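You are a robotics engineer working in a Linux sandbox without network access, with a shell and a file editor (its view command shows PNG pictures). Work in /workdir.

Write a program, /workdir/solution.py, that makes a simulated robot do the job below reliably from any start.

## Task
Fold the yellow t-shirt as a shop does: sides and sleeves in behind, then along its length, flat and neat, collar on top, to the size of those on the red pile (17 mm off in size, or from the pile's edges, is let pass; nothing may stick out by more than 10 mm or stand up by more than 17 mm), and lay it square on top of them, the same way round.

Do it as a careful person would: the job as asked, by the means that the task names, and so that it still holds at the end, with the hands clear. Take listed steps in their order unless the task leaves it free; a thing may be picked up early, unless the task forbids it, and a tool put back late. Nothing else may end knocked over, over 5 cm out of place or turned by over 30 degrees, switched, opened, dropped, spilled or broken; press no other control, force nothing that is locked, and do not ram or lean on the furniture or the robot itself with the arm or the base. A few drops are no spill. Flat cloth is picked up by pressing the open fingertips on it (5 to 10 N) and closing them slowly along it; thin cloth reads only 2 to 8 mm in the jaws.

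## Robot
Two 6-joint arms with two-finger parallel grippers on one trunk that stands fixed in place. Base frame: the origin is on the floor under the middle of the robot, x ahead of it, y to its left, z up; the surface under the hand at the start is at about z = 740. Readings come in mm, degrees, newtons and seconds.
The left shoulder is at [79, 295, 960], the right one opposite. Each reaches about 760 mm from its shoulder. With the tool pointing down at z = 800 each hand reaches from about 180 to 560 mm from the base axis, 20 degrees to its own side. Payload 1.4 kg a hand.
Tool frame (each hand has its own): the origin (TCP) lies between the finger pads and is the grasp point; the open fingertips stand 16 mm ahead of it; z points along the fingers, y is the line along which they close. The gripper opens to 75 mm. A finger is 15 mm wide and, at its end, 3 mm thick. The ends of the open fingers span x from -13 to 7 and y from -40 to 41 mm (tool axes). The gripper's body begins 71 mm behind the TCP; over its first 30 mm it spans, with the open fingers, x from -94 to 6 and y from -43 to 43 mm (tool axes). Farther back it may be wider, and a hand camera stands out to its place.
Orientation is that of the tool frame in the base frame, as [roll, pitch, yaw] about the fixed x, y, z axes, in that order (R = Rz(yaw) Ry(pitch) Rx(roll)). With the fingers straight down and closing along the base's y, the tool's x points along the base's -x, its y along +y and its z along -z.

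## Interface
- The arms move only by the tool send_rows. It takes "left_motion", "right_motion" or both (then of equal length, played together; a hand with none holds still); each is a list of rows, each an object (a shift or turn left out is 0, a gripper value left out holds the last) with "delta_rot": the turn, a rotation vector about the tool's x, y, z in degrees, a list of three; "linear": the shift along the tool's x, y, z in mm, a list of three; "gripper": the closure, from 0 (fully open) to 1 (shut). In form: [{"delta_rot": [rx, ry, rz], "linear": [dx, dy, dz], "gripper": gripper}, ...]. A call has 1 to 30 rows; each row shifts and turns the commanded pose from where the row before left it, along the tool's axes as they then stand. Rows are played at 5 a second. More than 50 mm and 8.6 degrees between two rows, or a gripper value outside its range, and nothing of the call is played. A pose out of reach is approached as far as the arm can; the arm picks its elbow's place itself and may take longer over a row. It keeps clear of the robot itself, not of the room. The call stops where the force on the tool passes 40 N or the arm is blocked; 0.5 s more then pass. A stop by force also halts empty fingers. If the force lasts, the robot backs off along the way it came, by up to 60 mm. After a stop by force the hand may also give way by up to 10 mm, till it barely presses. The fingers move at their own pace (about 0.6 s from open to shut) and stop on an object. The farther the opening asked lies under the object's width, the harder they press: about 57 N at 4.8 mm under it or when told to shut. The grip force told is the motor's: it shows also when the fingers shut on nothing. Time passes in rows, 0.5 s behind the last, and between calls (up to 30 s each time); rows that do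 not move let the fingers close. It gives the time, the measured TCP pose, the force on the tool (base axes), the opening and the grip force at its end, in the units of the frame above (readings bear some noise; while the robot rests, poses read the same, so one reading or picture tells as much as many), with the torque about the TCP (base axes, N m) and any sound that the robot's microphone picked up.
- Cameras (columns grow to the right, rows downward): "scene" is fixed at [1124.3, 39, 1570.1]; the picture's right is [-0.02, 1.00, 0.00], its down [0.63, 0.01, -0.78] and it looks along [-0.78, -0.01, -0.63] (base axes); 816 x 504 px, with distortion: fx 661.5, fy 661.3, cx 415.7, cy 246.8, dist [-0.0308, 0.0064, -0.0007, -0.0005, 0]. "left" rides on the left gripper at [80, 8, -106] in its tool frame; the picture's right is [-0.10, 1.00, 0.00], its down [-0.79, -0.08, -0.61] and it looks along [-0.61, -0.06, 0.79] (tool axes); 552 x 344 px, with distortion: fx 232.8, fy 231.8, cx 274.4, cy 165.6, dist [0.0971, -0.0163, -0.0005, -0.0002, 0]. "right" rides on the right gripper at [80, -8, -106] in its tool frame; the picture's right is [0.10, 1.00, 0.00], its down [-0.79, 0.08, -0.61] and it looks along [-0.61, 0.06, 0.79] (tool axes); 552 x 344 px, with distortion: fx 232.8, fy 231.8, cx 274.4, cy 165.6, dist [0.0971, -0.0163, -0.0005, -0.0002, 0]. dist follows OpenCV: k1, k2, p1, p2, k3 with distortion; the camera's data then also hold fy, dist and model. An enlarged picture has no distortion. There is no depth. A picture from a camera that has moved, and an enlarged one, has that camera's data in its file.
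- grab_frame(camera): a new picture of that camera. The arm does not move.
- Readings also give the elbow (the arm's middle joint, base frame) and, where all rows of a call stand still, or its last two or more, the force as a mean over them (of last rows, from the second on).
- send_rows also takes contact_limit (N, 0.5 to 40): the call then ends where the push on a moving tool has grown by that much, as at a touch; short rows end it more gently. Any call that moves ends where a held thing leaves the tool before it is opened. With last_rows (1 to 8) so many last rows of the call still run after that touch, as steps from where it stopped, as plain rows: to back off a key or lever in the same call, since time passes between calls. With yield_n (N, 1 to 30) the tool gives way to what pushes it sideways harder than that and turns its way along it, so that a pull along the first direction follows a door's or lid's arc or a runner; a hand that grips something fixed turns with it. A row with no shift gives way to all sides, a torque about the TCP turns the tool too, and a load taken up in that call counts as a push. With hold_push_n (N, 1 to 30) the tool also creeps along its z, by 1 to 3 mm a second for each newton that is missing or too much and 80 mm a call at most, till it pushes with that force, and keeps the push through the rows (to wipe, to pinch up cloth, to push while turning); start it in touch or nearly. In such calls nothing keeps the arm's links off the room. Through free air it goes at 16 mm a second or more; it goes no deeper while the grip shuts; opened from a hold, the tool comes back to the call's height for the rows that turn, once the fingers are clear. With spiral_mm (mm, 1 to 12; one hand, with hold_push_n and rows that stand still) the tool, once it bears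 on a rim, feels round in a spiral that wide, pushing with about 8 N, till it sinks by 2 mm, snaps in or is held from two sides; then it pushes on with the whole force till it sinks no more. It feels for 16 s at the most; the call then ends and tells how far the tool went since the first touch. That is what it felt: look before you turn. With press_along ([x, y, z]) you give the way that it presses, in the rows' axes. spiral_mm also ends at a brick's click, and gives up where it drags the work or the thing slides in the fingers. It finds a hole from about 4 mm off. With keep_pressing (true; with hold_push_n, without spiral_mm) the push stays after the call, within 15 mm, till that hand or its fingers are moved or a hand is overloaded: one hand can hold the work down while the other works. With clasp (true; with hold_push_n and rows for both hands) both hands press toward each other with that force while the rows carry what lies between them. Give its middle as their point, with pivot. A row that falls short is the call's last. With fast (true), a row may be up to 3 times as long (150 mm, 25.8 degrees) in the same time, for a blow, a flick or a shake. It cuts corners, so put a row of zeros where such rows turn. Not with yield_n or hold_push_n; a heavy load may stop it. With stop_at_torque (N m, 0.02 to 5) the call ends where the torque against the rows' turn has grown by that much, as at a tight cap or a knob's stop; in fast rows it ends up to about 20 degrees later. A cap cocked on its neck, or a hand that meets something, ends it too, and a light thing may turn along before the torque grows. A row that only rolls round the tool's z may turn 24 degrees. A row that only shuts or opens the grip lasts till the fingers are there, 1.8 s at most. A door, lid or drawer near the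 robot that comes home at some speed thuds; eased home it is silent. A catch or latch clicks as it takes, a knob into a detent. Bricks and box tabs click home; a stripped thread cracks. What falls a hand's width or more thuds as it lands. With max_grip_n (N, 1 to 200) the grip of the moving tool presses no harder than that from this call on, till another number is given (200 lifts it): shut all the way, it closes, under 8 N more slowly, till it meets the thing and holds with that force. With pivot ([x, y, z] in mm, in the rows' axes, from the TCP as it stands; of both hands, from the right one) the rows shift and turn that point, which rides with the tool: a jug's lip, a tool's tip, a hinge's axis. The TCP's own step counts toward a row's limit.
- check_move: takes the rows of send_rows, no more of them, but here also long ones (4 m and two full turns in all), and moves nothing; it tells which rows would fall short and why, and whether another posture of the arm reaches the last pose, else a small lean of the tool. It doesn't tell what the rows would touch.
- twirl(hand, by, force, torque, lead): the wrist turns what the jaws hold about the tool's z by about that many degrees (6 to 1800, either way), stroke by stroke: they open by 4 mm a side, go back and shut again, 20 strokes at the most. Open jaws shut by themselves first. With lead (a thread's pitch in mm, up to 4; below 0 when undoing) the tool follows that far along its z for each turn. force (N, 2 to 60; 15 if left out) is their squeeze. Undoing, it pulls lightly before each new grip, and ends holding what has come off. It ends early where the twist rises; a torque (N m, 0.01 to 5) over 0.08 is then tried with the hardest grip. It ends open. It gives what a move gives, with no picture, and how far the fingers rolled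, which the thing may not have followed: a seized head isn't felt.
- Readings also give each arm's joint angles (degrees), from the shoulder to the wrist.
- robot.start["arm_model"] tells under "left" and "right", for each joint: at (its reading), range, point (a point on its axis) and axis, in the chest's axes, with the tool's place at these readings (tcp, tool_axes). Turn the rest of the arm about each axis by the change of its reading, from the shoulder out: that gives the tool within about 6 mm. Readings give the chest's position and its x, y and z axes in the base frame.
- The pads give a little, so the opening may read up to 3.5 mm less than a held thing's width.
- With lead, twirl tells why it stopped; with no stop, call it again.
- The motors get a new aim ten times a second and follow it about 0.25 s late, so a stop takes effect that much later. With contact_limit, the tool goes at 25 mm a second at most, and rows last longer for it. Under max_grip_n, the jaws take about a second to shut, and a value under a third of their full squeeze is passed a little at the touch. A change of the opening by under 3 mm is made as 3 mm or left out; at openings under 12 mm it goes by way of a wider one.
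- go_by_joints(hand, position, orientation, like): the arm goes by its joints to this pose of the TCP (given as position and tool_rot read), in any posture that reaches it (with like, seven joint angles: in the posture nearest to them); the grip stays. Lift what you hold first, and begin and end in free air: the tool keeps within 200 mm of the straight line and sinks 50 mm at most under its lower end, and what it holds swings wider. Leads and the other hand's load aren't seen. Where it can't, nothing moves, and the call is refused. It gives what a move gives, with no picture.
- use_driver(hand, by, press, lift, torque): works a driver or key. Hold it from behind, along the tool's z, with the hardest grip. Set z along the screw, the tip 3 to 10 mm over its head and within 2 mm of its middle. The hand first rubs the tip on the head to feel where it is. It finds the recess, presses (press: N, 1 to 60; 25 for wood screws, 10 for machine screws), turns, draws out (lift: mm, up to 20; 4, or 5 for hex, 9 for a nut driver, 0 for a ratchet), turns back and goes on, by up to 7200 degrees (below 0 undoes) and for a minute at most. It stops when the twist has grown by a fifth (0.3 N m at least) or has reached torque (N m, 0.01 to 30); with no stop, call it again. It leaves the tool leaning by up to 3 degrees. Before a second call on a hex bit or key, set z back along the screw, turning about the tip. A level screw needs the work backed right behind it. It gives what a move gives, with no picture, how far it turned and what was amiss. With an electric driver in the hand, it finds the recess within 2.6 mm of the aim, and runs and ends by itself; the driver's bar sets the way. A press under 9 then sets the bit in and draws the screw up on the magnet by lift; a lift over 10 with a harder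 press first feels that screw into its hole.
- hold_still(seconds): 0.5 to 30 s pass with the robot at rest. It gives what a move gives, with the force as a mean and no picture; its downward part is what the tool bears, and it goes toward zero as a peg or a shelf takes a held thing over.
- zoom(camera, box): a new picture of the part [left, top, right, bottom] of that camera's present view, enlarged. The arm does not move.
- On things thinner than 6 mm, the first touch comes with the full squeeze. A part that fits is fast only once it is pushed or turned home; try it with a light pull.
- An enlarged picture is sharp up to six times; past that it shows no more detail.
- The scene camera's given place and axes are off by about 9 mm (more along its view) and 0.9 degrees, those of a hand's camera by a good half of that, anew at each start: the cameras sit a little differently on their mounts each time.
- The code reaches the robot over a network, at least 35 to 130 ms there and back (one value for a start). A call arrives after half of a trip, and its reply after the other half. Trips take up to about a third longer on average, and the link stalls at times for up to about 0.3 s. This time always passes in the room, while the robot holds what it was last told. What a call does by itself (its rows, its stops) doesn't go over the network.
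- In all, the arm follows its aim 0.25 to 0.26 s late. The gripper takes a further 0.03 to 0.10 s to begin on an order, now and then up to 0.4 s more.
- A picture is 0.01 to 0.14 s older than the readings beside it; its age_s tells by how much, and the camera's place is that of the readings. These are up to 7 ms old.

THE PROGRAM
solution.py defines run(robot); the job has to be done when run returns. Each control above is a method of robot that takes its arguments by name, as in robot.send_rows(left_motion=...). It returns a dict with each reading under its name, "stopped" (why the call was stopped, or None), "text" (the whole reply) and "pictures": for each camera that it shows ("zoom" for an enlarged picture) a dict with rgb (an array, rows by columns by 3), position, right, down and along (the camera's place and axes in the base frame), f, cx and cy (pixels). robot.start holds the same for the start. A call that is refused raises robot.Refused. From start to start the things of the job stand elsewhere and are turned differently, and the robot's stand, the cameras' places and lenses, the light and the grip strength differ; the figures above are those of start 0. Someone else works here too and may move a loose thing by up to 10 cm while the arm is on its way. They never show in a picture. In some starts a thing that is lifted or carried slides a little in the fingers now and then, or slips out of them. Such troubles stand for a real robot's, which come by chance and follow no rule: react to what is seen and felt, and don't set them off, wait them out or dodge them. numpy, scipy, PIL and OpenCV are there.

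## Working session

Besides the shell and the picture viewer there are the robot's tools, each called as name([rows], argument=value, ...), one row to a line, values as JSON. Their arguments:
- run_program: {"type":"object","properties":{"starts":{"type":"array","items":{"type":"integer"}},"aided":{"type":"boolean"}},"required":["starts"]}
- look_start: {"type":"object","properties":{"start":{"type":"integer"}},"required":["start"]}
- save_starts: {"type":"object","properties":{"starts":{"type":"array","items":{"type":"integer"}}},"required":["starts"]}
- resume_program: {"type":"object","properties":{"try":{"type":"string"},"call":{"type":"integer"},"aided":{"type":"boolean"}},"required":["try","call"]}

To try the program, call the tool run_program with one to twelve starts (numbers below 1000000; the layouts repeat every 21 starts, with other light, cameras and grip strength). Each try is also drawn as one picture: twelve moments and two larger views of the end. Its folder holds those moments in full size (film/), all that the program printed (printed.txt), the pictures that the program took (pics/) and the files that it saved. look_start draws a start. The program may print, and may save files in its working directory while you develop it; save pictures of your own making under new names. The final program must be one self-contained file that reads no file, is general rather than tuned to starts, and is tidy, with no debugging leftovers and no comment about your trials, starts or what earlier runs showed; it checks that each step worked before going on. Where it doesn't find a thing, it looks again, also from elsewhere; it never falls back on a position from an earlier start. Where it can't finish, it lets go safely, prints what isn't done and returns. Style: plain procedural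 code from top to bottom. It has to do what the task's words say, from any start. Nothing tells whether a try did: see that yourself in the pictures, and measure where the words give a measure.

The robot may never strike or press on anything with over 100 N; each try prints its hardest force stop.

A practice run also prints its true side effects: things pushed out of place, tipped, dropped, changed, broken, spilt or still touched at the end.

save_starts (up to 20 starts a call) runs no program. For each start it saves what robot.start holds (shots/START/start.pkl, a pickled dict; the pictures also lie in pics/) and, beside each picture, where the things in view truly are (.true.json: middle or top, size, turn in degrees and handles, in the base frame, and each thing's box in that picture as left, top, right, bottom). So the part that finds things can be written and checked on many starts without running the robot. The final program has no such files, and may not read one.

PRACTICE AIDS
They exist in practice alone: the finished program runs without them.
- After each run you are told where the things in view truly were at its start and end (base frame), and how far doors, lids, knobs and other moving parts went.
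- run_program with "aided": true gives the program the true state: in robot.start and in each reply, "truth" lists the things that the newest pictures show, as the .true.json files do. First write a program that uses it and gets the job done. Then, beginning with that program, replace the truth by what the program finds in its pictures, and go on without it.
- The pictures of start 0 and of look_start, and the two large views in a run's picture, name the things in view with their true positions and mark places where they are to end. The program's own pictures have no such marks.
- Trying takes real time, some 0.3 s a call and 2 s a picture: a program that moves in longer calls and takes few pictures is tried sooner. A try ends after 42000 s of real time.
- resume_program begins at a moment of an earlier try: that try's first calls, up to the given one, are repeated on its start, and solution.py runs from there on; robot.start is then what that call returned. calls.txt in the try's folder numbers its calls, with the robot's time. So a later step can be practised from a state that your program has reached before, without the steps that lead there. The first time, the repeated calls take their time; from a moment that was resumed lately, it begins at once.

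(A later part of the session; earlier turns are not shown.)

View /workdir/view/a.png

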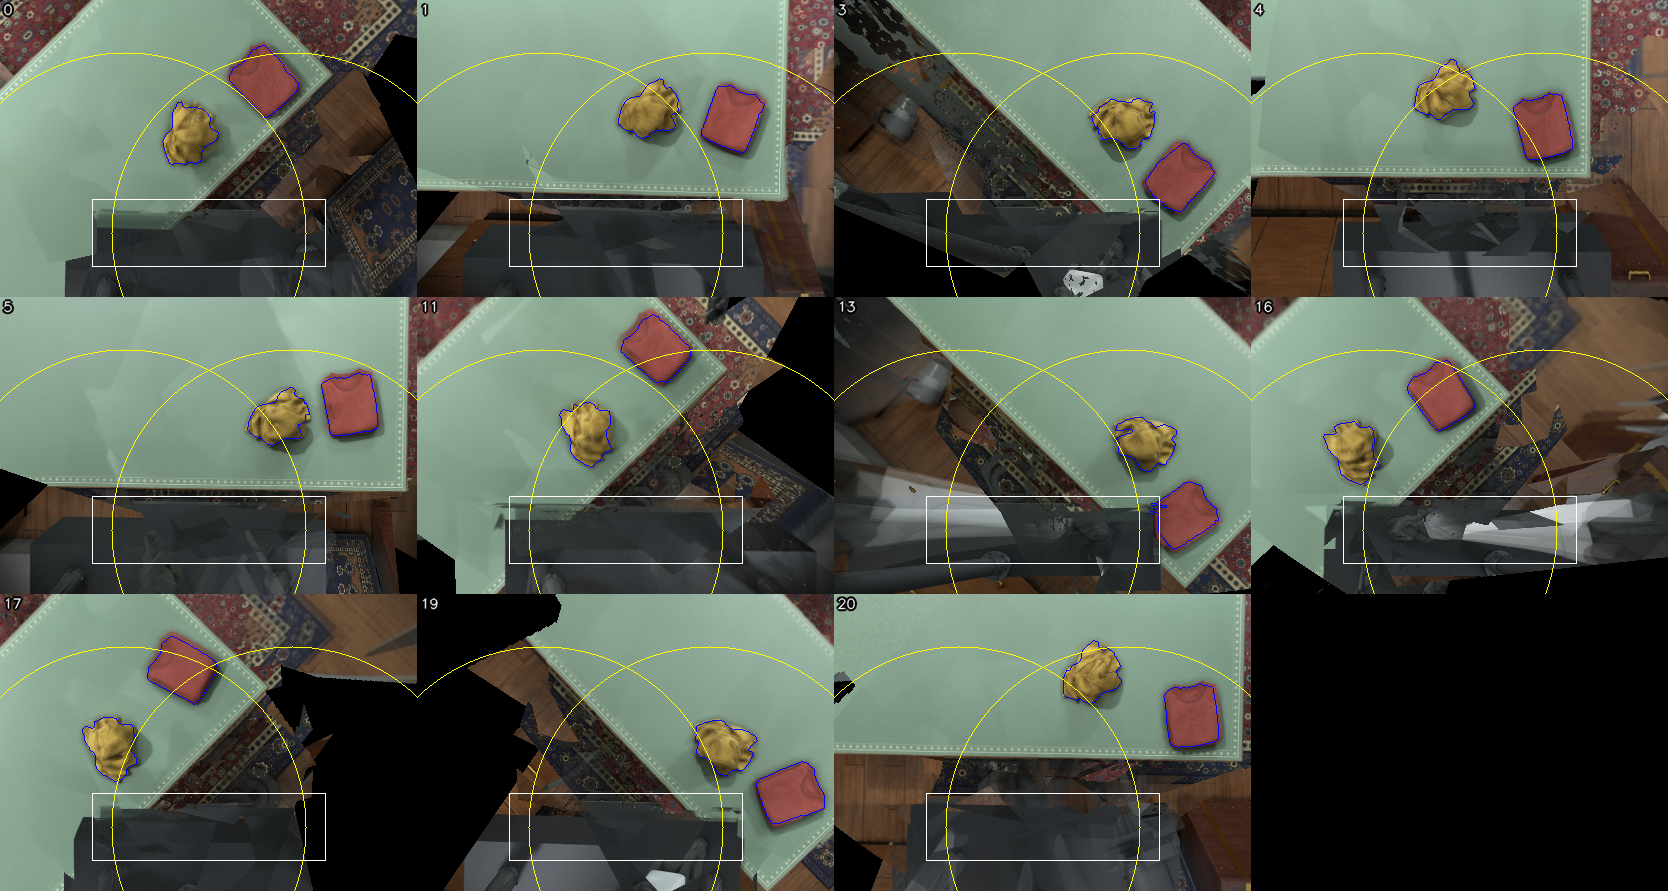

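```bash
cd /workdir; ls; ls dev dev/parts runs; wc -l dev/parts/*.py; cat solution.py | head -80
```

```text
dev
pics
runs
shots
solution.py
start0
view
dev:
__pycache__
build.py
cal0.py
dbg.py
kin.py
lib.py
mot0.py
parts
py
rec.py
sheet.py
vis0.py

dev/parts:
p0_head.py
p1_arm.py
p2_sight.py

runs:
004_start0
005_start0
005_start2
005_start30
005_start33
006_start0
006_start1
006_start11
006_start13
006_start14
006_start16
006_start17
006_start19
006_start20
006_start3
006_start4
006_start5
   84 dev/parts/p0_head.py
  199 dev/parts/p1_arm.py
  361 dev/parts/p2_sight.py
  644 total
import os; os.environ["OPENBLAS_NUM_THREADS"]="1"
import sys; sys.path.insert(0,'/workdir/dev')
from dbg import *
def run(robot):
    robot=Rec(robot); bot=wake(robot); survey(bot)
    print('cpu',time.process_time(),'table',bot.table,bot.table_z,bot.errors)
    pile=find_patch(bot,2,bot.table_z+34,None,'pile'); robot.note('pile',bot=slim(bot),views=pack(pile.views),truth=robot.truth)
    heap=find_patch(bot,1,bot.table_z+3,None,'shirt'); robot.note('heap',bot=slim(bot),views=pack(heap.views),truth=robot.truth)
    import resource
    print('cpu',time.process_time(),resource.getrusage(0).ru_maxrss/1e3,'table',bot.table,bot.table_z,cv2.minAreaRect(pile.outline.astype('f4')))
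    print(' '*3000)
```

```bash
cd /workdir/dev; cat parts/p0_head.py parts/p1_arm.py
```

```text
"""Spread a crumpled yellow t-shirt, fold it as a shop does and lay it on the red pile.

Lengths are in mm and angles in degrees; places are in the robot's base frame.
"""
import itertools
from types import SimpleNamespace

import cv2
import numpy as np
from scipy import ndimage
from scipy.optimize import least_squares, minimize
from scipy.spatial import cKDTree
from scipy.spatial.transform import Rotation

HANDS = ("left", "right")
SIDE = {"left": 1, "right": -1}
OTHER = {"left": "right", "right": "left"}
TABLE_HEIGHT = 740.0


class GiveUp(Exception):
    """A step could not be done; the text says which."""


# ---------------------------------------------------------------- geometry

def turn(axis, degrees):
    """Rotation matrices about x, y or z (axis 0, 1 or 2)."""
    a = np.radians(np.asarray(degrees, float))
    i, j = (axis + 1) % 3, (axis + 2) % 3
    m = np.zeros(a.shape + (3, 3))
    m[..., axis, axis] = 1
    m[..., i, i] = m[..., j, j] = np.cos(a)
    m[..., j, i] = np.sin(a)
    m[..., i, j] = -np.sin(a)
    return m


def twist(vector):
    return Rotation.from_rotvec(vector, degrees=True).as_matrix()


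def length(v):
    return np.linalg.norm(v, axis=-1)


def unit(v):
    return v / np.maximum(length(v), 1e-9)[..., None]


def bearing(v):
    return np.degrees(np.arctan2(v[..., 1], v[..., 0]))


def heading(degrees):
    a = np.radians(degrees)
    return np.stack([np.cos(a), np.sin(a)], -1)


def wrap(degrees, period=360):
    return (degrees + period / 2) % period - period / 2


def at_height(xy, z):
    xy = np.asarray(xy, float)
    return np.stack(np.broadcast_arrays(xy[..., 0], xy[..., 1], z), -1)


def to_table(pose, points):
    """Points given in a flat frame (x, y, turn), as places on the table."""
    return np.asarray(points, float) @ turn(2, pose[2])[:2, :2].T + pose[:2]


def from_table(pose, points):
    return (np.asarray(points, float) - pose[:2]) @ turn(2, pose[2])[:2, :2]


def between(a, b, count):
    """So many even steps from a, left out, to b."""
    return np.linspace(a, b, max(int(np.ceil(count)), 1) + 1)[1:]


def disk(radius):
    return cv2.getStructuringElement(cv2.MORPH_ELLIPSE, (2 * radius + 1, 2 * radius + 1))
# ---------------------------------------------------------------- the arms

JOINT_LOW = np.array([-148.0, -88, 24, -88, 20, -118])
JOINT_HIGH = np.array([173.0, 118, 175, 88, 160, 118])
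STIFFNESS = np.array([80.0, 80, 80, 10, 10, 10])         # N m per radian
UPPER_ARM, FOREARM, FOREARM_CRANK, WRIST = 264.0, 252.3, 13.76, 73.8
WRIST_TO_TIP = np.array([47.0, 0, 182.5])                # tool axes; the tip is midway between the fingertips
TIP_TO_TCP = np.array([-3.0, 0, -16])
FULL_OPENING = 75.0
PLATFORM = np.array([[-60.0, -420, 833], [180, 420, 893]])
# Balls that cover a gripper and its camera: place from the tip in tool axes, and radius.
HAND_BALLS = np.array([[77.0, 0, -122, 20], [30, 0, -140, 16], [-47, 0, -135, 34], [-12, 30, -98, 16],
                       [-12, -30, -98, 16], [-82, 30, -98, 16], [-82, -30, -98, 16], [-18, 0, -55, 18]])
BALL_RADII = np.r_[[40.0, 40, 52, 40, 40, 42, 40, 36], HAND_BALLS[:, 3]]


def arm_root(hand):
    return np.array([60.0, 300.0 * SIDE[hand], 960.0])


def arm_chain(hand, q):
    """For joint angles: a point on each joint's axis, the axes, the tip's place and the tool's axes."""
    q, s = np.moveaxis(np.asarray(q, float), -1, 0), SIDE[hand]
    plane = turn(2, -s * q[0])
    shoulder = arm_root(hand) + 20 * plane[..., 0]
    elbow = shoulder + UPPER_ARM * (plane @ turn(1, q[1]))[..., 2]
    knuckle = elbow + FOREARM * (plane @ turn(1, q[1] + q[2] - FOREARM_CRANK))[..., 2]
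    pitched = plane @ turn(1, q[1] + q[2] + q[3])
    wrist = knuckle + WRIST * pitched[..., 2]
    tool = pitched @ turn(0, -s * (q[4] - 90)) @ turn(2, -s * q[5])
    points = np.stack([shoulder - 20 * plane[..., 0], shoulder, elbow, knuckle, wrist, wrist], -2)
    axes = np.stack([-s * plane[..., 2]] + 3 * [plane[..., 1]] + [-s * pitched[..., 0], -s * tool[..., 2]], -2)
    return points, axes, wrist + tool @ WRIST_TO_TIP, tool


def tip_pose(hand, q):
    return arm_chain(hand, q)[2:]


def joints_for(hand, tip, tool):
    """Joint angles for a pose; beyond the arm's reach the elbow comes out straight, outside its range."""
    s = SIDE[hand]
    wrist = tip - tool @ WRIST_TO_TIP - arm_root(hand)
    swing = bearing(wrist)
    m = turn(2, -swing) @ tool
    pitch = (np.arctan2(m[..., 0, 2], m[..., 2, 2]) + 1) % (2 * np.pi) - 1
    out = length(wrist[..., :2]) - 20 - WRIST * np.sin(pitch)
    up = wrist[..., 2] - WRIST * np.cos(pitch)
    bend = np.arccos(np.clip((out ** 2 + up ** 2 - UPPER_ARM ** 2 - FOREARM ** 2) / (2 * UPPER_ARM * FOREARM), -1, 1))
    shoulder = np.degrees(np.arctan2(out, up) - np.arctan2(FOREARM * np.sin(bend), UPPER_ARM + FOREARM * np.cos(bend)))
    elbow = np.degrees(bend) + FOREARM_CRANK
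    return np.stack([-s * swing, shoulder, elbow, np.degrees(pitch) - shoulder - elbow,
                     90 + s * np.degrees(np.arcsin(np.clip(m[..., 1, 2], -1, 1))),
                     -s * np.degrees(np.arctan2(m[..., 1, 0], m[..., 1, 1]))], -1)


def pointing_down(yaw, lean=0.0, roll=0.0):
    """Tool axes with the fingers down and leaning toward yaw; with no roll the jaws close across that way."""
    return turn(2, yaw) @ turn(1, 180 - np.asarray(lean, float)) @ turn(2, roll)


def joint_room(q):
    return np.minimum(q - JOINT_LOW, JOINT_HIGH - q).min(-1)


def arm_balls(hand, q):
    points, axes, tip, tool = arm_chain(hand, q)
    _, shoulder, elbow, knuckle, wrist, _ = np.moveaxis(points, -2, 0)
    arm = [(2 * shoulder + elbow) / 3, (shoulder + 2 * elbow) / 3, elbow, (2 * elbow + knuckle) / 3,
           (elbow + 2 * knuckle) / 3, knuckle, wrist + 60 * SIDE[hand] * axes[..., 4, :], wrist]
    return np.concatenate([np.stack(arm, -2), tip[..., None, :] + HAND_BALLS[:, :3] @ np.swapaxes(tool, -1, -2)], -2)


def room_around(balls, floor):
    """Least gap from an arm to the robot's platform and to the level `floor`."""
    outside = np.maximum(np.maximum(PLATFORM[0] - balls, balls - PLATFORM[1]), 0)
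    return (np.minimum(length(outside) - 14, balls[..., 2] - floor) - BALL_RADII)[..., 2:].min(-1)


def room_between(left_q, right_q):
    a, b = arm_balls("left", left_q), arm_balls("right", right_q)
    return (length(a[..., :, None, :] - b[..., None, :, :]) - BALL_RADII[:, None] - BALL_RADII).min((-1, -2))


def weight_torques(hand, q):
    """Torque of the arm's own weight about each joint, N m."""
    points, axes, _, tool = arm_chain(hand, q)
    _, shoulder, elbow, knuckle, wrist, _ = np.moveaxis(points, -2, 0)
    masses = [(1.4, (shoulder + elbow) / 2), (0.95, (elbow + knuckle) / 2), (0.46, 0.2 * knuckle + 0.8 * wrist),
              (0.38, wrist), (0.7, wrist + tool @ [5, 0, 80])]
    return sum((np.cross(place[..., None, :] - points, [0, 0, -0.00981 * mass]) * axes).sum(-1) * (np.arange(6) <= link)
               for link, (mass, place) in enumerate(masses, 1))


def joint_error(errors, torques):
    """How far the joints truly stand from their readings: offset, sag and play."""
    return errors[:6] + errors[6:12] * torques + errors[12:18] * np.tanh(torques / 0.05)


def pushing(hand, q, force):
    """The joint aim with which the soft arm, held at q, pushes its tip with this force."""
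    points, axes, tip, _ = arm_chain(hand, q)
    return q + np.degrees((np.cross(tip[..., None, :] - points, force) * axes).sum(-1) / 1000 / STIFFNESS)


def as_read(bot, hand, q):
    return q - joint_error(bot.errors[hand], weight_torques(hand, q))


def as_true(bot, hand, q):
    return q + joint_error(bot.errors[hand], weight_torques(hand, q))


def read_joints(reply, hand):
    tool = Rotation.from_euler("xyz", reply[hand + "_tool_rot"], degrees=True).as_matrix()
    return joints_for(hand, reply[hand + "_position"] - tool @ TIP_TO_TCP, tool)


def joints_now(bot, hand):
    return as_true(bot, hand, read_joints(bot.reply, hand))


def joints_aimed(bot, hand):
    return as_true(bot, hand, bot.aim[hand])


def row_steps(hand, path):
    """Shifts and turns of the TCP, in its own axes, along a path of joint angles."""
    tip, tool = tip_pose(hand, path)
    back = np.swapaxes(tool[:-1], 1, 2)
    shifts = (back @ np.diff(tip + tool @ TIP_TO_TCP, axis=0)[..., None])[..., 0]
    return shifts, Rotation.from_matrix(back @ tool[1:]).as_rotvec(degrees=True)


def play(bot, paths, openings=None, pace=1.0):
    """Move the hands together through true joint angles, with an opening (or None) for each step.

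    Steps too long for one row are divided. Tells whether the move ran to its end.
    """
    count = max(len(path) for path in paths.values())
    paths = {hand: np.vstack([bot.aim[hand], as_read(bot, hand, np.array(path))])[np.minimum(np.arange(count + 1), len(path))]
             for hand, path in paths.items()}
    parts = np.ones(count, int)
    for hand, path in paths.items():
        path[1:] = np.clip(path[1:], JOINT_LOW - 4, JOINT_HIGH - 1.5)
        shifts, turns = row_steps(hand, path)
        parts = np.maximum(parts, np.ceil(np.maximum(length(shifts) / 45, length(turns) / 7.8) / pace).astype(int))
    rows = {}
    for hand, path in paths.items():
        fine = np.vstack([path[:1]] + [between(a, b, n) for a, b, n in zip(path, path[1:], parts)])
        rows[hand] = [{"linear": s.tolist(), "delta_rot": t.tolist()} for s, t in zip(*row_steps(hand, fine))]
        for index, opening in zip(np.cumsum(parts) - 1, [] if openings is None else openings):
            if opening is not None:
                rows[hand][index]["gripper"] = float(1 - opening / FULL_OPENING)
        bot.aim[hand] = path[-1]
    fast = any(length(row["linear"]) > 49.9 or length(row["delta_rot"]) > 8.55 for hand in rows for row in rows[hand])
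    for first in range(0, parts.sum(), 30):
        bot.reply = bot.robot.send_rows(**{hand + "_motion": rows[hand][first:first + 30] for hand in rows}, fast=bool(fast))
        if bot.reply["stopped"] or "out of reach" in bot.reply["text"]:
            for hand in rows:
                bot.aim[hand] = read_joints(bot.reply, hand)
                bot.aim_lost.add(hand)
            return False
    return True


def travel(bot, goals, opening=None, pace=2.2):
    """Bring hands through free air to these joint angles, by a way on which the arms meet nothing."""
    starts = {hand: joints_aimed(bot, hand) for hand in HANDS}
    ways = {}
    for hand, start in starts.items():
        goal = goals.get(hand, start)
        middle = (start + goal) / 2
        raised = np.r_[middle[0], middle[1] - 15, middle[2:]]
        drawn_in = np.r_[min(middle[0], 10), 0, 90, 70, 90, middle[5]]
        ways[hand] = [np.vstack([start, between(start, via, 8), between(via, goal, 8)])
                      for via in ([middle, raised, start, goal, drawn_in] if hand in goals else [start])]

    def shortfall(pair):
        gaps = [room_between(*pair) - 25]
        for hand, way in zip(HANDS, pair):
            gaps += [room_around(arm_balls(hand, way), bot.table_z + 60), tip_pose(hand, way)[0][:, 2] - bot.table_z - 90]
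        return round(sum(max(min(gap[0], gap[-1], 0) - gap.min(), 0) for gap in gaps) / 3)

    best = dict(zip(HANDS, min(itertools.product(ways["left"], ways["right"]), key=shortfall)))
    return play(bot, {hand: best[hand][[4, 8, 12, 16]] for hand in goals}, [opening], pace)


def regain_aim(bot):
    """After a move that was cut short the commanded pose is unknown: command a known one."""
    for hand in sorted(bot.aim_lost):
        tip, tool = tip_pose(hand, bot.aim[hand])
        try:
            bot.reply = bot.robot.go_by_joints(hand=hand, position=(tip + tool @ TIP_TO_TCP).tolist(),
                                               orientation=Rotation.from_matrix(tool).as_euler("xyz", degrees=True).tolist(),
                                               like=bot.reply[hand + "_joint angles"])
            bot.aim_lost.discard(hand)
        except bot.robot.Refused:
            bot.aim[hand] = read_joints(bot.reply, hand)
```

```bash
cd /workdir/dev; cat parts/p2_sight.py
```

```text
# ---------------------------------------------------------------- cameras

TABLE_TINT = np.array([0.175, 0.125])                    # log green over red, and over blue
# What the open gripper hides in the left hand's picture; the right hand's is its mirror image.
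GRIPPER_OUTLINE = np.array([[205, 128], [228, 135], [228, 272], [268, 272], [272, 240], [328, 240], [316, 135],
                            [340, 118], [385, 175], [455, 225], [508, 288], [462, 344], [120, 344], [58, 280],
                            [110, 220], [170, 178]])
FINGERTIPS = np.array([[1.5, -39.5, 0], [1.5, 39.5, 0]])  # from the tip, with the gripper open
# Expected errors of an arm (joint offsets, sag, play, camera shift, camera turn), and their spread.
ARM_ERRORS = np.r_[np.zeros(6), 0, 0.05, 0.05, 0.35, 0.2, 0.2, 0, 0.1, 0.1, 0.1, 0.1, 0.15, np.zeros(6)]
ARM_SPREAD = np.r_[1, 0.7, 0.7, 2.5, 2, 2.5, 1e-3, 0.04, 0.05, 0.15, 0.2, 0.1, 1e-3, [0.1] * 5, [3.5] * 3, [0.4] * 3]
SCENE_SPREAD = np.r_[[7.0] * 3, [0.7] * 3]


def gripper_mask(hand):
    outline = GRIPPER_OUTLINE if hand == "left" else np.c_[549 - GRIPPER_OUTLINE[:, 0], GRIPPER_OUTLINE[:, 1]]
    return cv2.fillPoly(np.zeros((344, 552), np.uint8), [outline], 1) > 0


def tints(rgb):
    level = np.log(cv2.GaussianBlur(rgb.astype(np.float32), (0, 0), 0.7) + 4)
    return level[..., 1] - level[..., 0], level[..., 1] - level[..., 2], np.exp(level[..., 1])


def colour_cast(rgb):
    """A camera's cast, judged by the green of the table."""
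    over_red, over_blue, light = tints(rgb)
    table = (over_red + over_blue > 0.2) & (over_red > 0.06) & (over_blue > 0) & (light > 70)
    if table.sum() < 500:
        return np.zeros(2)
    return np.array([np.median(over_red[table]), np.median(over_blue[table])]) - TABLE_TINT


def colour_masks(rgb, cast):
    """Three layers: where a picture shows the table, the yellow shirt and the red shirts."""
    over_red, over_blue, light = tints(rgb)
    over_red, over_blue = over_red - cast[0], over_blue - cast[1]
    table = (over_red + over_blue > 0.16) & (over_red > -0.01) & (over_blue > 0.02) & (over_blue < 0.33) & (light > 45)
    yellow = (over_blue >= 0.33) & (over_red > -0.08 - 0.3 * over_blue) & (over_red < 0.1)
    red = (over_red < -0.25) & (over_blue < 0.12)
    return np.dstack([table, yellow, red]).astype(np.uint8) * 255


def rays(lens, pixels):
    """Directions, in the camera's axes, in which these pixels look."""
    matrix = np.array([[lens["f"], 0, lens["cx"]], [0, lens.get("fy", lens["f"]), lens["cy"]], [0, 0, 1]])
    flat = cv2.undistortPoints(np.asarray(pixels, float).reshape(-1, 1, 2), matrix,
                               np.asarray(lens.get("dist", np.zeros(5)), float))
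    return unit(at_height(flat[:, 0], 1.0))


def pixels_of(lens, points):
    """Where points, given in the camera's axes, show in its picture."""
    x, y = (np.clip(points[..., i] / np.maximum(points[..., 2], 1e-3), -3, 3) for i in (0, 1))
    k1, k2, p1, p2 = (float(k) for k in lens.get("dist", np.zeros(5))[:4])
    r2 = np.minimum(x * x + y * y, 3)
    bulge = 1 + k1 * r2 + k2 * r2 * r2
    return np.stack([lens["cx"] + lens["f"] * (x * bulge + 2 * p1 * x * y + p2 * (r2 + 2 * x * x)),
                     lens["cy"] + lens.get("fy", lens["f"]) * (y * bulge + p1 * (r2 + 2 * y * y) + 2 * p2 * x * y)], -1)


def on_level(place, directions, z):
    return (place + directions * (z - place[2]) / np.minimum(directions[..., 2:], -1e-3))[..., :2]


def told_pose(picture):
    axes = np.c_[picture["right"], picture["down"], picture["along"]]
    return np.array(picture["position"], float), Rotation.from_matrix(axes).as_matrix()


def table_rim(lens, table, hidden):
    """Short stretches of the table's rim in a picture, each as the rays to its two ends."""
    _, labels, stats, _ = cv2.connectedComponentsWithStats(cv2.morphologyEx(table, cv2.MORPH_OPEN, disk(2)))
    table = ((stats[:, 4] > 1500)[labels] & (labels > 0)).astype(np.uint8)
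    contours = [c[:, 0] for c in cv2.findContours(table, cv2.RETR_EXTERNAL, cv2.CHAIN_APPROX_NONE)[0]]
    if not contours:
        return np.zeros((0, 2, 3))
    usable = np.pad(~hidden[4:-4, 4:-4], 4)
    ends = [rays(lens, ndimage.gaussian_filter1d(c.astype(float), 2, axis=0, mode="wrap")[::12]) for c in contours]
    flat = [(e[:, :2] / e[:, 2:] * lens["f"]).astype(np.float32) for e in ends]
    hull = cv2.convexHull(np.vstack(flat))
    stretches = []
    for contour, end, points in zip(contours, ends, flat):
        good = usable[contour[::12, 1], contour[::12, 0]] & [cv2.pointPolygonTest(hull, p.tolist(), True) < 4 for p in points]
        stretches.append(np.stack([end[:-1], end[1:]], 1)[good[:-1] & good[1:]])
    return np.vstack(stretches)


def fingertip_pixels(bot, hand):
    """Where the open fingertips show: the tops of what stays dark in all of a hand's pictures. NaN if unclear."""
    place, axes = bot.mounts[hand]
    found = np.full((2, 2), np.nan)
    for finger, (x, y) in enumerate(pixels_of(bot.lenses[hand], (FINGERTIPS - place) @ axes).astype(int)):
        light = np.percentile([view.rgb[y - 24:y + 24, x - 28:x + 28, 1] for view in bot.views if view.camera == hand], 75, 0)
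        labels, _ = ndimage.label(light < (np.median(light[:8]) + np.percentile(light[-8:], 15)) / 2)
        rows, columns = np.nonzero((labels > 0) & (labels == labels[-1, light[-1].argmin()]))
        if len(rows) > 20 and rows[0] > 0:
            found[finger] = x - 28 + columns[:5].mean(), y - 24.5 + rows[:5].mean()
    return found


def make_view(bot, camera, picture):
    lens = {key: picture[key] for key in ("f", "fy", "cx", "cy", "dist") if key in picture}
    view = SimpleNamespace(camera=camera, lens=lens, rgb=picture["rgb"], told=told_pose(picture), nudge=np.zeros(3),
                           masks=colour_masks(picture["rgb"], bot.casts[camera]))
    if camera in HANDS:
        view.q = read_joints(bot.reply, camera)
        view.torques = weight_torques(camera, view.q)
    return view


def whole_view(bot, camera, picture):
    """A camera's whole picture, with the marks in it that serve to calibrate."""
    view = make_view(bot, camera, picture)
    hidden = gripper_mask(camera) if camera in HANDS else np.zeros(view.rgb.shape[:2], bool)
    view.rim = table_rim(view.lens, view.masks[..., 0].copy(), hidden)
    return view


def snap(bot, camera):
    return whole_view(bot, camera, bot.robot.grab_frame(camera=camera)["pictures"][camera])


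def camera_pose(bot, view, errors=None):
    """The true place and axes of the camera that took a view."""
    errors = bot.errors[view.camera] if errors is None else errors
    if view.camera not in HANDS:
        return view.told[0] + errors[:3], view.told[1] @ twist(errors[3:] + view.nudge)
    tip, tool = tip_pose(view.camera, view.q + joint_error(errors, view.torques))
    place, axes = bot.mounts[view.camera]
    return tip + tool @ (place + errors[18:21]), tool @ axes @ twist(errors[21:] + view.nudge)


# ---------------------------------------------------------------- calibration on the table's rim

# Postures, the same for both arms, that work every joint while the cameras see the table.
SURVEY = np.array([[-45.0, -5, 135, 10, 120, -105], [-25, 30, 40, 55, 65, -105], [15, 35, 60, 75, 65, -90],
                   [25, 10, 35, 80, 85, -80], [0, 30, 75, 50, 60, -60], [-50, 25, 95, 80, 45, -30],
                   [35, -15, 75, 75, 65, -35], [20, 0, 90, 70, 55, 5], [30, -15, 105, 80, 100, 40],
                   [10, 50, 40, 60, 110, 70]])[::-1]


def rim_on_table(bot, view):
    """Middles and outward bearings of a view's stretches of rim."""
    place, axes = camera_pose(bot, view)
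    ends = on_level(place, view.rim @ axes.T, bot.table_z)
    return ends.mean(1), bearing(ends[:, 1] - ends[:, 0]) - 90


def rim_sides(bot, view):
    return np.round((rim_on_table(bot, view)[1] - bot.table[0]) / 90).astype(int) % 4


def guess_table(bot):
    """The table as its turn and the distances of its four edges from the origin."""
    middles, outward = (np.concatenate(x) for x in zip(*(rim_on_table(bot, view) for view in bot.views)))
    if len(middles) < 40:
        raise GiveUp("the table's edges were not found")
    angle = max(range(-45, 45), key=lambda a: np.exp(-(wrap(outward - a, 90) / 5) ** 2).sum())
    reaches = []
    for side in angle + 90 * np.arange(4):
        along = np.abs(wrap(outward - side)) < 15
        reaches.append(np.median(middles[along] @ heading(side)) if along.sum() > 5 else 3000.0)
    bot.table = np.array([angle] + reaches)


def rim_misfit(bot, view, sides, errors, table, table_z):
    """By how many pixels the rim in a view misses the table's edges."""
    place, axes = camera_pose(bot, view, errors)
    outward = table[0] + 90 * np.arange(4)
    normals = unit(np.cross(at_height(heading(outward) * table[1:, None], table_z) - place, at_height(heading(outward + 90), 0)))
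    return ((view.rim[:, 0] @ axes.T) * normals[sides]).sum(1) * view.lens["f"]


def calibrate(bot, tolerances):
    """Fit the errors of both arms and all cameras, and the table's place, to the rim and fingertips seen so far."""
    spread = np.r_[ARM_SPREAD, ARM_SPREAD, SCENE_SPREAD, 20, [300] * 4, 1.5]
    expected = np.r_[ARM_ERRORS, ARM_ERRORS, np.zeros(6), bot.table, TABLE_HEIGHT]
    owned = {"left": np.arange(24), "right": np.arange(24, 48), "scene": np.arange(48, 54)}
    x = np.r_[bot.errors["left"], bot.errors["right"], bot.errors["scene"], bot.table, bot.table_z]

    def add(misfit, columns, tolerance, trust):
        now = misfit(x)
        slopes = np.zeros((len(now), len(x)))
        for column in columns:
            slopes[:, column] = (misfit(x + 1e-4 * spread * (np.arange(len(x)) == column)) - now) / 1e-4
        weighted = slopes.T * (trust / tolerance ** 2 / (1 + (now / tolerance) ** 2) ** 2)
        normal[:] += weighted @ slopes
        gradient[:] += weighted @ now

    for tolerance in tolerances:
        normal, gradient = np.eye(len(x)), (x - expected) / spread
        for view in bot.views:
            sides, own = rim_sides(bot, view), owned[view.camera]
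            add(lambda x: rim_misfit(bot, view, sides, x[own], x[54:59], x[59]), np.r_[own, 54:60], tolerance, 0.5)
        for hand, finger in itertools.product(HANDS, (0, 1)):
            (place, axes), own, seen = bot.mounts[hand], owned[hand], bot.fingertips[hand][finger]
            if not np.isnan(seen[0]):
                add(lambda x: pixels_of(bot.lenses[hand], (FINGERTIPS[finger] - place - x[own[18:21]]) @ axes @ twist(x[own[21:]]))
                    - seen, own[18:], 20, 400)
        x = x - spread * np.linalg.solve(normal, gradient)
        bot.errors = {camera: x[own] for camera, own in owned.items()}
        bot.table, bot.table_z = x[54:59], x[59]


def settle_view(bot, view):
    """Take out what play in the joints has left of a single view's error."""
    sides = rim_sides(bot, view)

    def misfit(nudge):
        view.nudge = nudge
        return np.r_[rim_misfit(bot, view, sides, None, bot.table, bot.table_z), nudge / 0.25]

    view.nudge = least_squares(misfit, np.zeros(3), loss="cauchy", f_scale=1.5, max_nfev=12).x


def table_room(bot, points):
    """How far points lie inside the table's rim."""
    return (bot.table[1:] - points @ heading(bot.table[0] + 90 * np.arange(4)).T).min(-1)


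def wake(robot):
    """All that the program knows about the robot, set up from the start's readings."""
    start = robot.start
    bot = SimpleNamespace(robot=robot, reply=start, aim={hand: read_joints(start, hand) for hand in HANDS}, aim_lost=set(),
                          errors={"left": ARM_ERRORS, "right": ARM_ERRORS, "scene": np.zeros(6)}, table=None,
                          table_z=TABLE_HEIGHT, pile=None, mounts={}, lenses={}, fingertips={},
                          casts={camera: colour_cast(picture["rgb"]) for camera, picture in start["pictures"].items()})
    for hand in HANDS:
        tip, tool = tip_pose(hand, bot.aim[hand])
        place, axes = told_pose(start["pictures"][hand])
        bot.mounts[hand] = tool.T @ (place - tip), tool.T @ axes
        bot.lenses[hand] = start["pictures"][hand]
    bot.views = [whole_view(bot, camera, picture) for camera, picture in start["pictures"].items()]
    bot.lookouts = {hand: lookouts(hand) for hand in HANDS}
    return bot


def survey(bot):
    for posture in SURVEY:
        travel(bot, {hand: posture for hand in HANDS}, FULL_OPENING)
        bot.views += [snap(bot, hand) for hand in HANDS]
    bot.fingertips = {hand: fingertip_pixels(bot, hand) for hand in HANDS}
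    guess_table(bot)
    calibrate(bot, (20, 12, 7, 4, 2, 1.2, 1))


# ---------------------------------------------------------------- the table seen from above

CELL = 2.0
MAP_ORIGIN = np.array([-200.0, -900.0])
MAP_SHAPE = (600, 900)


def map_points(cells):
    return MAP_ORIGIN + CELL * np.asarray(cells, float)


def map_value(layer, points):
    return ndimage.map_coordinates(layer, np.moveaxis((points - MAP_ORIGIN) / CELL, -1, 0), order=1, output=float, mode="nearest")


def lookouts(hand):
    """Postures from which a hand can look, high above the table and on its own side of the robot."""
    q = np.random.default_rng(0).uniform([-75, -30, 30, 30, 35, -110], [45, 60, 130, 82, 145, 110], (12000, 6))
    balls = arm_balls(hand, q)
    tip, tool = tip_pose(hand, q)
    return q[(room_around(balls, 930) > 10) & (tip[:, 2] > 930) & ((SIDE[hand] * balls[..., 1] - BALL_RADII).min(1) > 20)
             & (SIDE[hand] * tip[:, 1] > 60) & (balls[:, 5:, 0].min(1) > 90) & (tool[:, 2, 2] < -0.6)][:2500]


def sight_quality(bot, hand, postures, points):
    """How well a hand's camera sees each point from each posture: 0 for not at all, 1 for straight from above."""
    tip, tool = tip_pose(hand, postures)
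    place = tip + tool @ bot.mounts[hand][0]
    sight = points - place[:, None]
    clear = np.pad(~ndimage.binary_dilation(gripper_mask(hand), iterations=5)[10:-10, 10:-10], 10)
    x, y = np.moveaxis(np.clip(pixels_of(bot.lenses[hand], sight @ (tool @ bot.mounts[hand][1])), 0, [551, 343]).astype(int), -1, 0)
    seen = clear[y, x]
    for z in PLATFORM[:, 2]:
        crossing = place[:, None, :2] + sight[..., :2] * (z - place[:, None, 2:]) / sight[..., 2:]
        seen &= ((crossing < PLATFORM[0, :2]) | (crossing > PLATFORM[1, :2])).any(-1)
    return seen * (0.3 + 0.7 * (sight[..., 2] / length(sight)) ** 2)


def look_at(bot, points, rounds=2, hands=HANDS):
    """Views of these places on the table from the postures that show them best, and from the scene camera."""
    points = at_height(points[np.linspace(0, len(points) - 1, 80).astype(int)], bot.table_z)
    quality = {hand: sight_quality(bot, hand, bot.lookouts[hand], points) for hand in hands}
    covered = {hand: np.zeros(len(points)) for hand in hands}
    views = []
    for _ in range(rounds):
        goals = {}
        for hand in sorted(hands, key=lambda h: -quality[h].sum(1).max()):
            gain = (np.maximum(quality[hand] - np.max(list(covered.values()), 0), 0)
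                    + 0.3 * np.maximum(quality[hand] - covered[hand], 0) + 0.1 * quality[hand]).sum(1)
            goals[hand] = bot.lookouts[hand][gain.argmax()]
            covered[hand] = np.maximum(covered[hand], quality[hand][gain.argmax()])
        travel(bot, goals, FULL_OPENING)
        if hands == HANDS:
            regain_aim(bot)
        views += [snap(bot, hand) for hand in hands]
    views.append(snap(bot, "scene"))
    if len(bot.views) < 50 and hands == HANDS:
        bot.views += views[:-1]
        calibrate(bot, (1,))
    for view in views[:-1]:
        settle_view(bot, view)
    return views


def seen_at(bot, view, layer, points):
    """What a layer of a view shows at a grid of points in space; 0 outside the picture."""
    place, axes = camera_pose(bot, view)
    pixels = pixels_of(view.lens, (points - place.astype(np.float32)) @ axes.astype(np.float32))
    return cv2.remap(layer, pixels.astype(np.float32), None, cv2.INTER_LINEAR)


def colour_map(bot, views, colour, z):
    """The largest patch at height z that some view shows in a colour (1 yellow, 2 red) and none shows as bare table.

    Also gives the cells that no view shows at all.
    """
    points = at_height(map_points(np.moveaxis(np.indices(MAP_SHAPE), 0, -1)), z).astype(np.float32)
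    shown = np.zeros(MAP_SHAPE + (3,), bool)
    for view in views:
        masks = view.masks.copy()
        if view.camera not in HANDS:
            masks[..., 0] = cv2.erode(masks[..., 0], disk(2))
        shown |= seen_at(bot, view, masks, points) > [230, 127, 127]
    patch = shown[..., colour] & ~shown[..., 0] & (table_room(bot, points[..., :2]) > -8)
    patch = cv2.morphologyEx(patch.astype(np.uint8), cv2.MORPH_CLOSE, disk(1))
    labels, count = ndimage.label(cv2.morphologyEx(patch, cv2.MORPH_OPEN, disk(1)))
    largest = 1 + np.argmax(np.bincount(labels.ravel(), minlength=2)[1:])
    return ndimage.binary_fill_holes(labels == largest), ~shown.any(-1)


def outline_of(patch):
    """The rim of a patch as points about 4 mm apart, counter-clockwise."""
    contour = max(cv2.findContours(patch.astype(np.uint8), cv2.RETR_EXTERNAL, cv2.CHAIN_APPROX_NONE)[0], key=len)
    return map_points(ndimage.gaussian_filter1d(contour[:, 0, ::-1].astype(float), 1, axis=0, mode="wrap"))[::2]


def find_patch(bot, colour, z, near, name):
    """Look for a coloured thing round the points `near`; look again, and all over the table, till it is seen whole."""
    everywhere = np.mgrid[100:800:35, -750:750:35].reshape(2, -1).T.astype(float)
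    everywhere = everywhere[table_room(bot, everywhere) > 0]
    views = []
    for attempt in range(4):
        views += look_at(bot, everywhere if near is None else near, 3 if near is None else 2)
        patch, unseen = colour_map(bot, views, colour, z)
        if patch.sum() * CELL ** 2 < 8000:
            near = None
            continue
        fringe = map_points(np.argwhere(ndimage.binary_opening(unseen, iterations=3) & ndimage.binary_dilation(patch, iterations=4)))
        whole = near is not None and (table_room(bot, fringe) > 15).sum() < 25
        near = map_points(np.argwhere(ndimage.binary_dilation(patch, iterations=20)))
        if whole or attempt >= 2:
            return SimpleNamespace(patch=patch, outline=outline_of(patch), points=map_points(np.argwhere(patch)),
                                   around=near, views=views)
    raise GiveUp(f"the {name} was not found")
```

```bash
cd /workdir/dev; cat build.py rec.py dbg.py sheet.py py
```

```text
import glob,sys
src='\n\n'.join(open(f).read() for f in sorted(glob.glob('/workdir/dev/parts/p*.py')))
open('/workdir/dev/lib.py','w').write(src)
if len(sys.argv)>1: open('/workdir/solution.py','w').write(src+''.join('\n\n'+open(f).read() for f in sys.argv[1:] if f!='final'))
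"""Development wrapper: logs calls and keeps pictures with the readings beside them."""
import time, pickle, cv2, numpy as np, os
class Rec:
    def __init__(s,robot,verbose=True):
        s._r=robot; s.start=robot.start; s.Refused=robot.Refused; s.n=0; s.t0=time.time(); s.last=robot.start; s.verbose=verbose
        s.truth=robot.start.get('truth')
        s.f=open('log.pkl','wb'); s._keep('start',{},robot.start)
        print('wall start',time.strftime('%H:%M:%S'))
    def _keep(s,name,k,r):
        d={a:b for a,b in r.items() if a!='pictures'}
        d['pictures']={c:dict(p,rgb=cv2.imencode('.png',p['rgb'],[cv2.IMWRITE_PNG_COMPRESSION,1])[1]) for c,p in r.get('pictures',{}).items()}
        pickle.dump((s.n,name,k,d),s.f); s.f.flush()
    def note(s,name,**k):
        pickle.dump((s.n,'note:'+name,k,{}),s.f); s.f.flush()
    def __getattr__(s,name):
        def call(**k):
            t=time.time(); s.n+=1
            r=getattr(s._r,name)(**k)
            s._keep(name,k,r)
            if r.get('truth'): s.truth=r['truth']
            if 'time_s' in r:
                s.last=r
                if s.verbose:
                    ex=[f'{a}: {b}' for a,b in r.items() if 'reach' in a or 'sound' in a or 'heard' in a]
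                    print(f"  #{s.n} {name} t={r['time_s']} real={time.time()-t:.0f}/{time.time()-s.t0:.0f}",*[f"{h[0].upper()} {r[h+'_position']} F{r[h+'_force']} w{r[h+'_gripper_width']}" for h in('left','right')],r['stopped'] or '',*ex,flush=True)
            return r
        return call
def load(path):
    out=[]
    with open(path+'/log.pkl','rb') as f:
        while True:
            try: e=pickle.load(f)
            except Exception: break
            out.append(e)
    return out
def dec(p): return dict(p,rgb=cv2.imdecode(p['rgb'],1)) if p['rgb'].ndim<3 else p
"""Development helpers: top-down pictures and replay of logged runs."""
import sys; sys.path.insert(0,'/workdir/dev')
from lib import *
from rec import *
from sheet import sheet
np.set_printoptions(precision=1,suppress=True,linewidth=220)
def top_grid(centre,size,res):
    g=np.mgrid[size/2:-size/2:-res,size/2:-size/2:-res]
    return np.moveaxis(g,0,-1)+centre
def top_px(p,centre,size,res): return np.round(((size/2-(np.asarray(p)[...,:2]-centre))/res)[...,::-1]).astype(np.int32)
def top_view(bot,views,centre,size=800,res=1.5,z=None):
    P=at_height(top_grid(centre,size,res),z or bot.table_z+4).astype('f4'); acc=0; W=1e-12
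    for v in views:
        C,A=camera_pose(bot,v); d=P-C
        ok=np.ones(v.rgb.shape[:2],'u1')
        if v.camera in HANDS and 'dist' in v.lens: ok[gripper_mask(v.camera)]=0
        ok=np.pad(ok[1:-1,1:-1],1); known=cv2.morphologyEx(v.masks.max(2),cv2.MORPH_CLOSE,disk(4))>0
        w=np.minimum(cv2.distanceTransform(ok*known,cv2.DIST_L2,3)/10,1)**3+1e-6*ok
        w=seen_at(bot,v,w.astype('f4'),P)*(-d[...,2]/length(d))**16
        im=v.rgb.astype('f4')*np.exp([bot.casts[v.camera][0],0,bot.casts[v.camera][1]]).astype('f4')
        g=v.masks[...,0]>0
        if g.sum()>500: im*=160/np.median(im[...,1][g])
        acc=acc+seen_at(bot,v,im,P)*w[...,None]; W=W+w
    return np.clip(acc/W[...,None],0,255).astype('u1')
def things(robot,name): return [t for t in robot.truth if name in t['name']]
class Replay:
    """Answers calls from a log, in order."""
    Refused=RuntimeError
    def __init__(s,run):
        s.L=[e for e in load('/workdir/runs/'+run) if not e[1].startswith('note')]; s.i=0; s.start=s._get()
    def _get(s):
        d=dict(s.L[s.i][3]); s.i+=1; d['pictures']={c:dec(p) for c,p in d['pictures'].items()}
        if d.get('truth'): s.truth=d['truth']
        return d
    def note(s,*a,**k): pass
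    def __getattr__(s,name):
        def call(**k):
            assert s.L[s.i][1]==name,(s.i,s.L[s.i][1],name)
            return s._get()
        return call
def slim(bot):
    return {k:v for k,v in vars(bot).items() if k in('errors','table','table_z','pile','mounts','casts')}|{'lenses':{h:{k:v for k,v in l.items() if k!='rgb'} for h,l in bot.lenses.items()}}
def pack(views): return [{k:(cv2.imencode('.png',x,[cv2.IMWRITE_PNG_COMPRESSION,1])[1] if k=='rgb' else x) for k,x in vars(v).items() if k!='masks'} for v in views]
def unpack(k):
    bot=SimpleNamespace(**k['bot']); views=[]
    for d in k['views']:
        v=SimpleNamespace(**d); v.rgb=cv2.imdecode(v.rgb,1); v.masks=colour_masks(v.rgb,bot.casts[v.camera]); views.append(v)
    return bot,views
def notes(run,name): return [(e[0],e[2]) for e in load('/workdir/runs/'+run) if e[1]=='note:'+name]
import cv2, numpy as np
def sheet(ims,path,cols=4,w=None,labels=None,rgb=True):
    w=w or ims[0].shape[1]; h=int(round(ims[0].shape[0]*w/ims[0].shape[1]))
    out=[]
    for i,im in enumerate(ims):
        if im.dtype==bool: im=im.astype(np.uint8)*255
        if im.ndim==2: im=cv2.cvtColor(im,cv2.COLOR_GRAY2RGB)
        im=cv2.resize(np.ascontiguousarray(im),(w,h),interpolation=cv2.INTER_AREA)
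        if labels is not None:
            cv2.putText(im,str(labels[i]),(3,14),0,0.45,(0,0,0),3,cv2.LINE_AA); cv2.putText(im,str(labels[i]),(3,14),0,0.45,(255,255,255),1,cv2.LINE_AA)
        out.append(im)
    cols=min(cols,len(out))
    while len(out)%cols: out.append(np.zeros_like(out[0]))
    im=np.vstack([np.hstack(out[i:i+cols]) for i in range(0,len(out),cols)])
    cv2.imwrite(path,im[...,::-1] if rgb else im)
#!/bin/sh
PYTHONPATH=$PYTHONPATH:/workdir/dev exec python3 "$@"
```

View /workdir/start0/pics/000_scene.png

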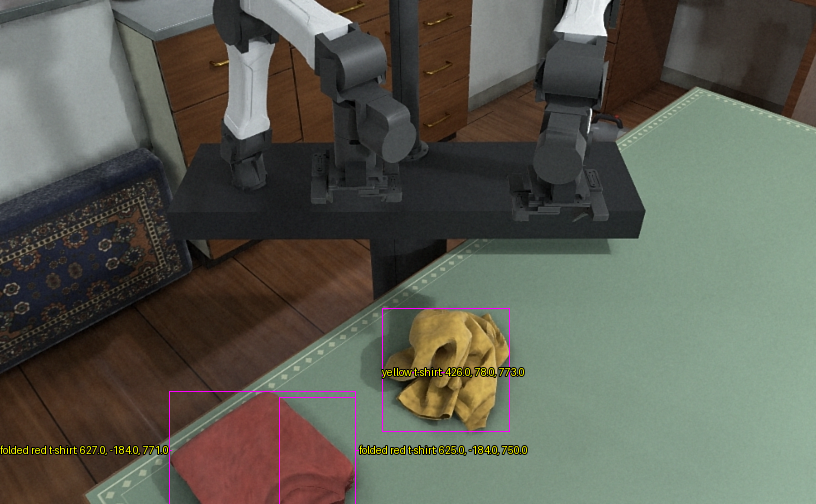

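```bash
cd /workdir; ls view | head -50; ls runs/006_start0 runs/005_start0; cat shots/0/*scene*.true.json 2>/dev/null | head -80; ls shots/0
```

```text
a.png
b.png
h.png
starts0.png
starts1.png
z.png
runs/005_start0:
calls.txt
film.png
log.pkl
printed.txt
solution.py

runs/006_start0:
calls.txt
film
film.png
log.pkl
pics
printed.txt
solution.py
pics
start.pkl
```

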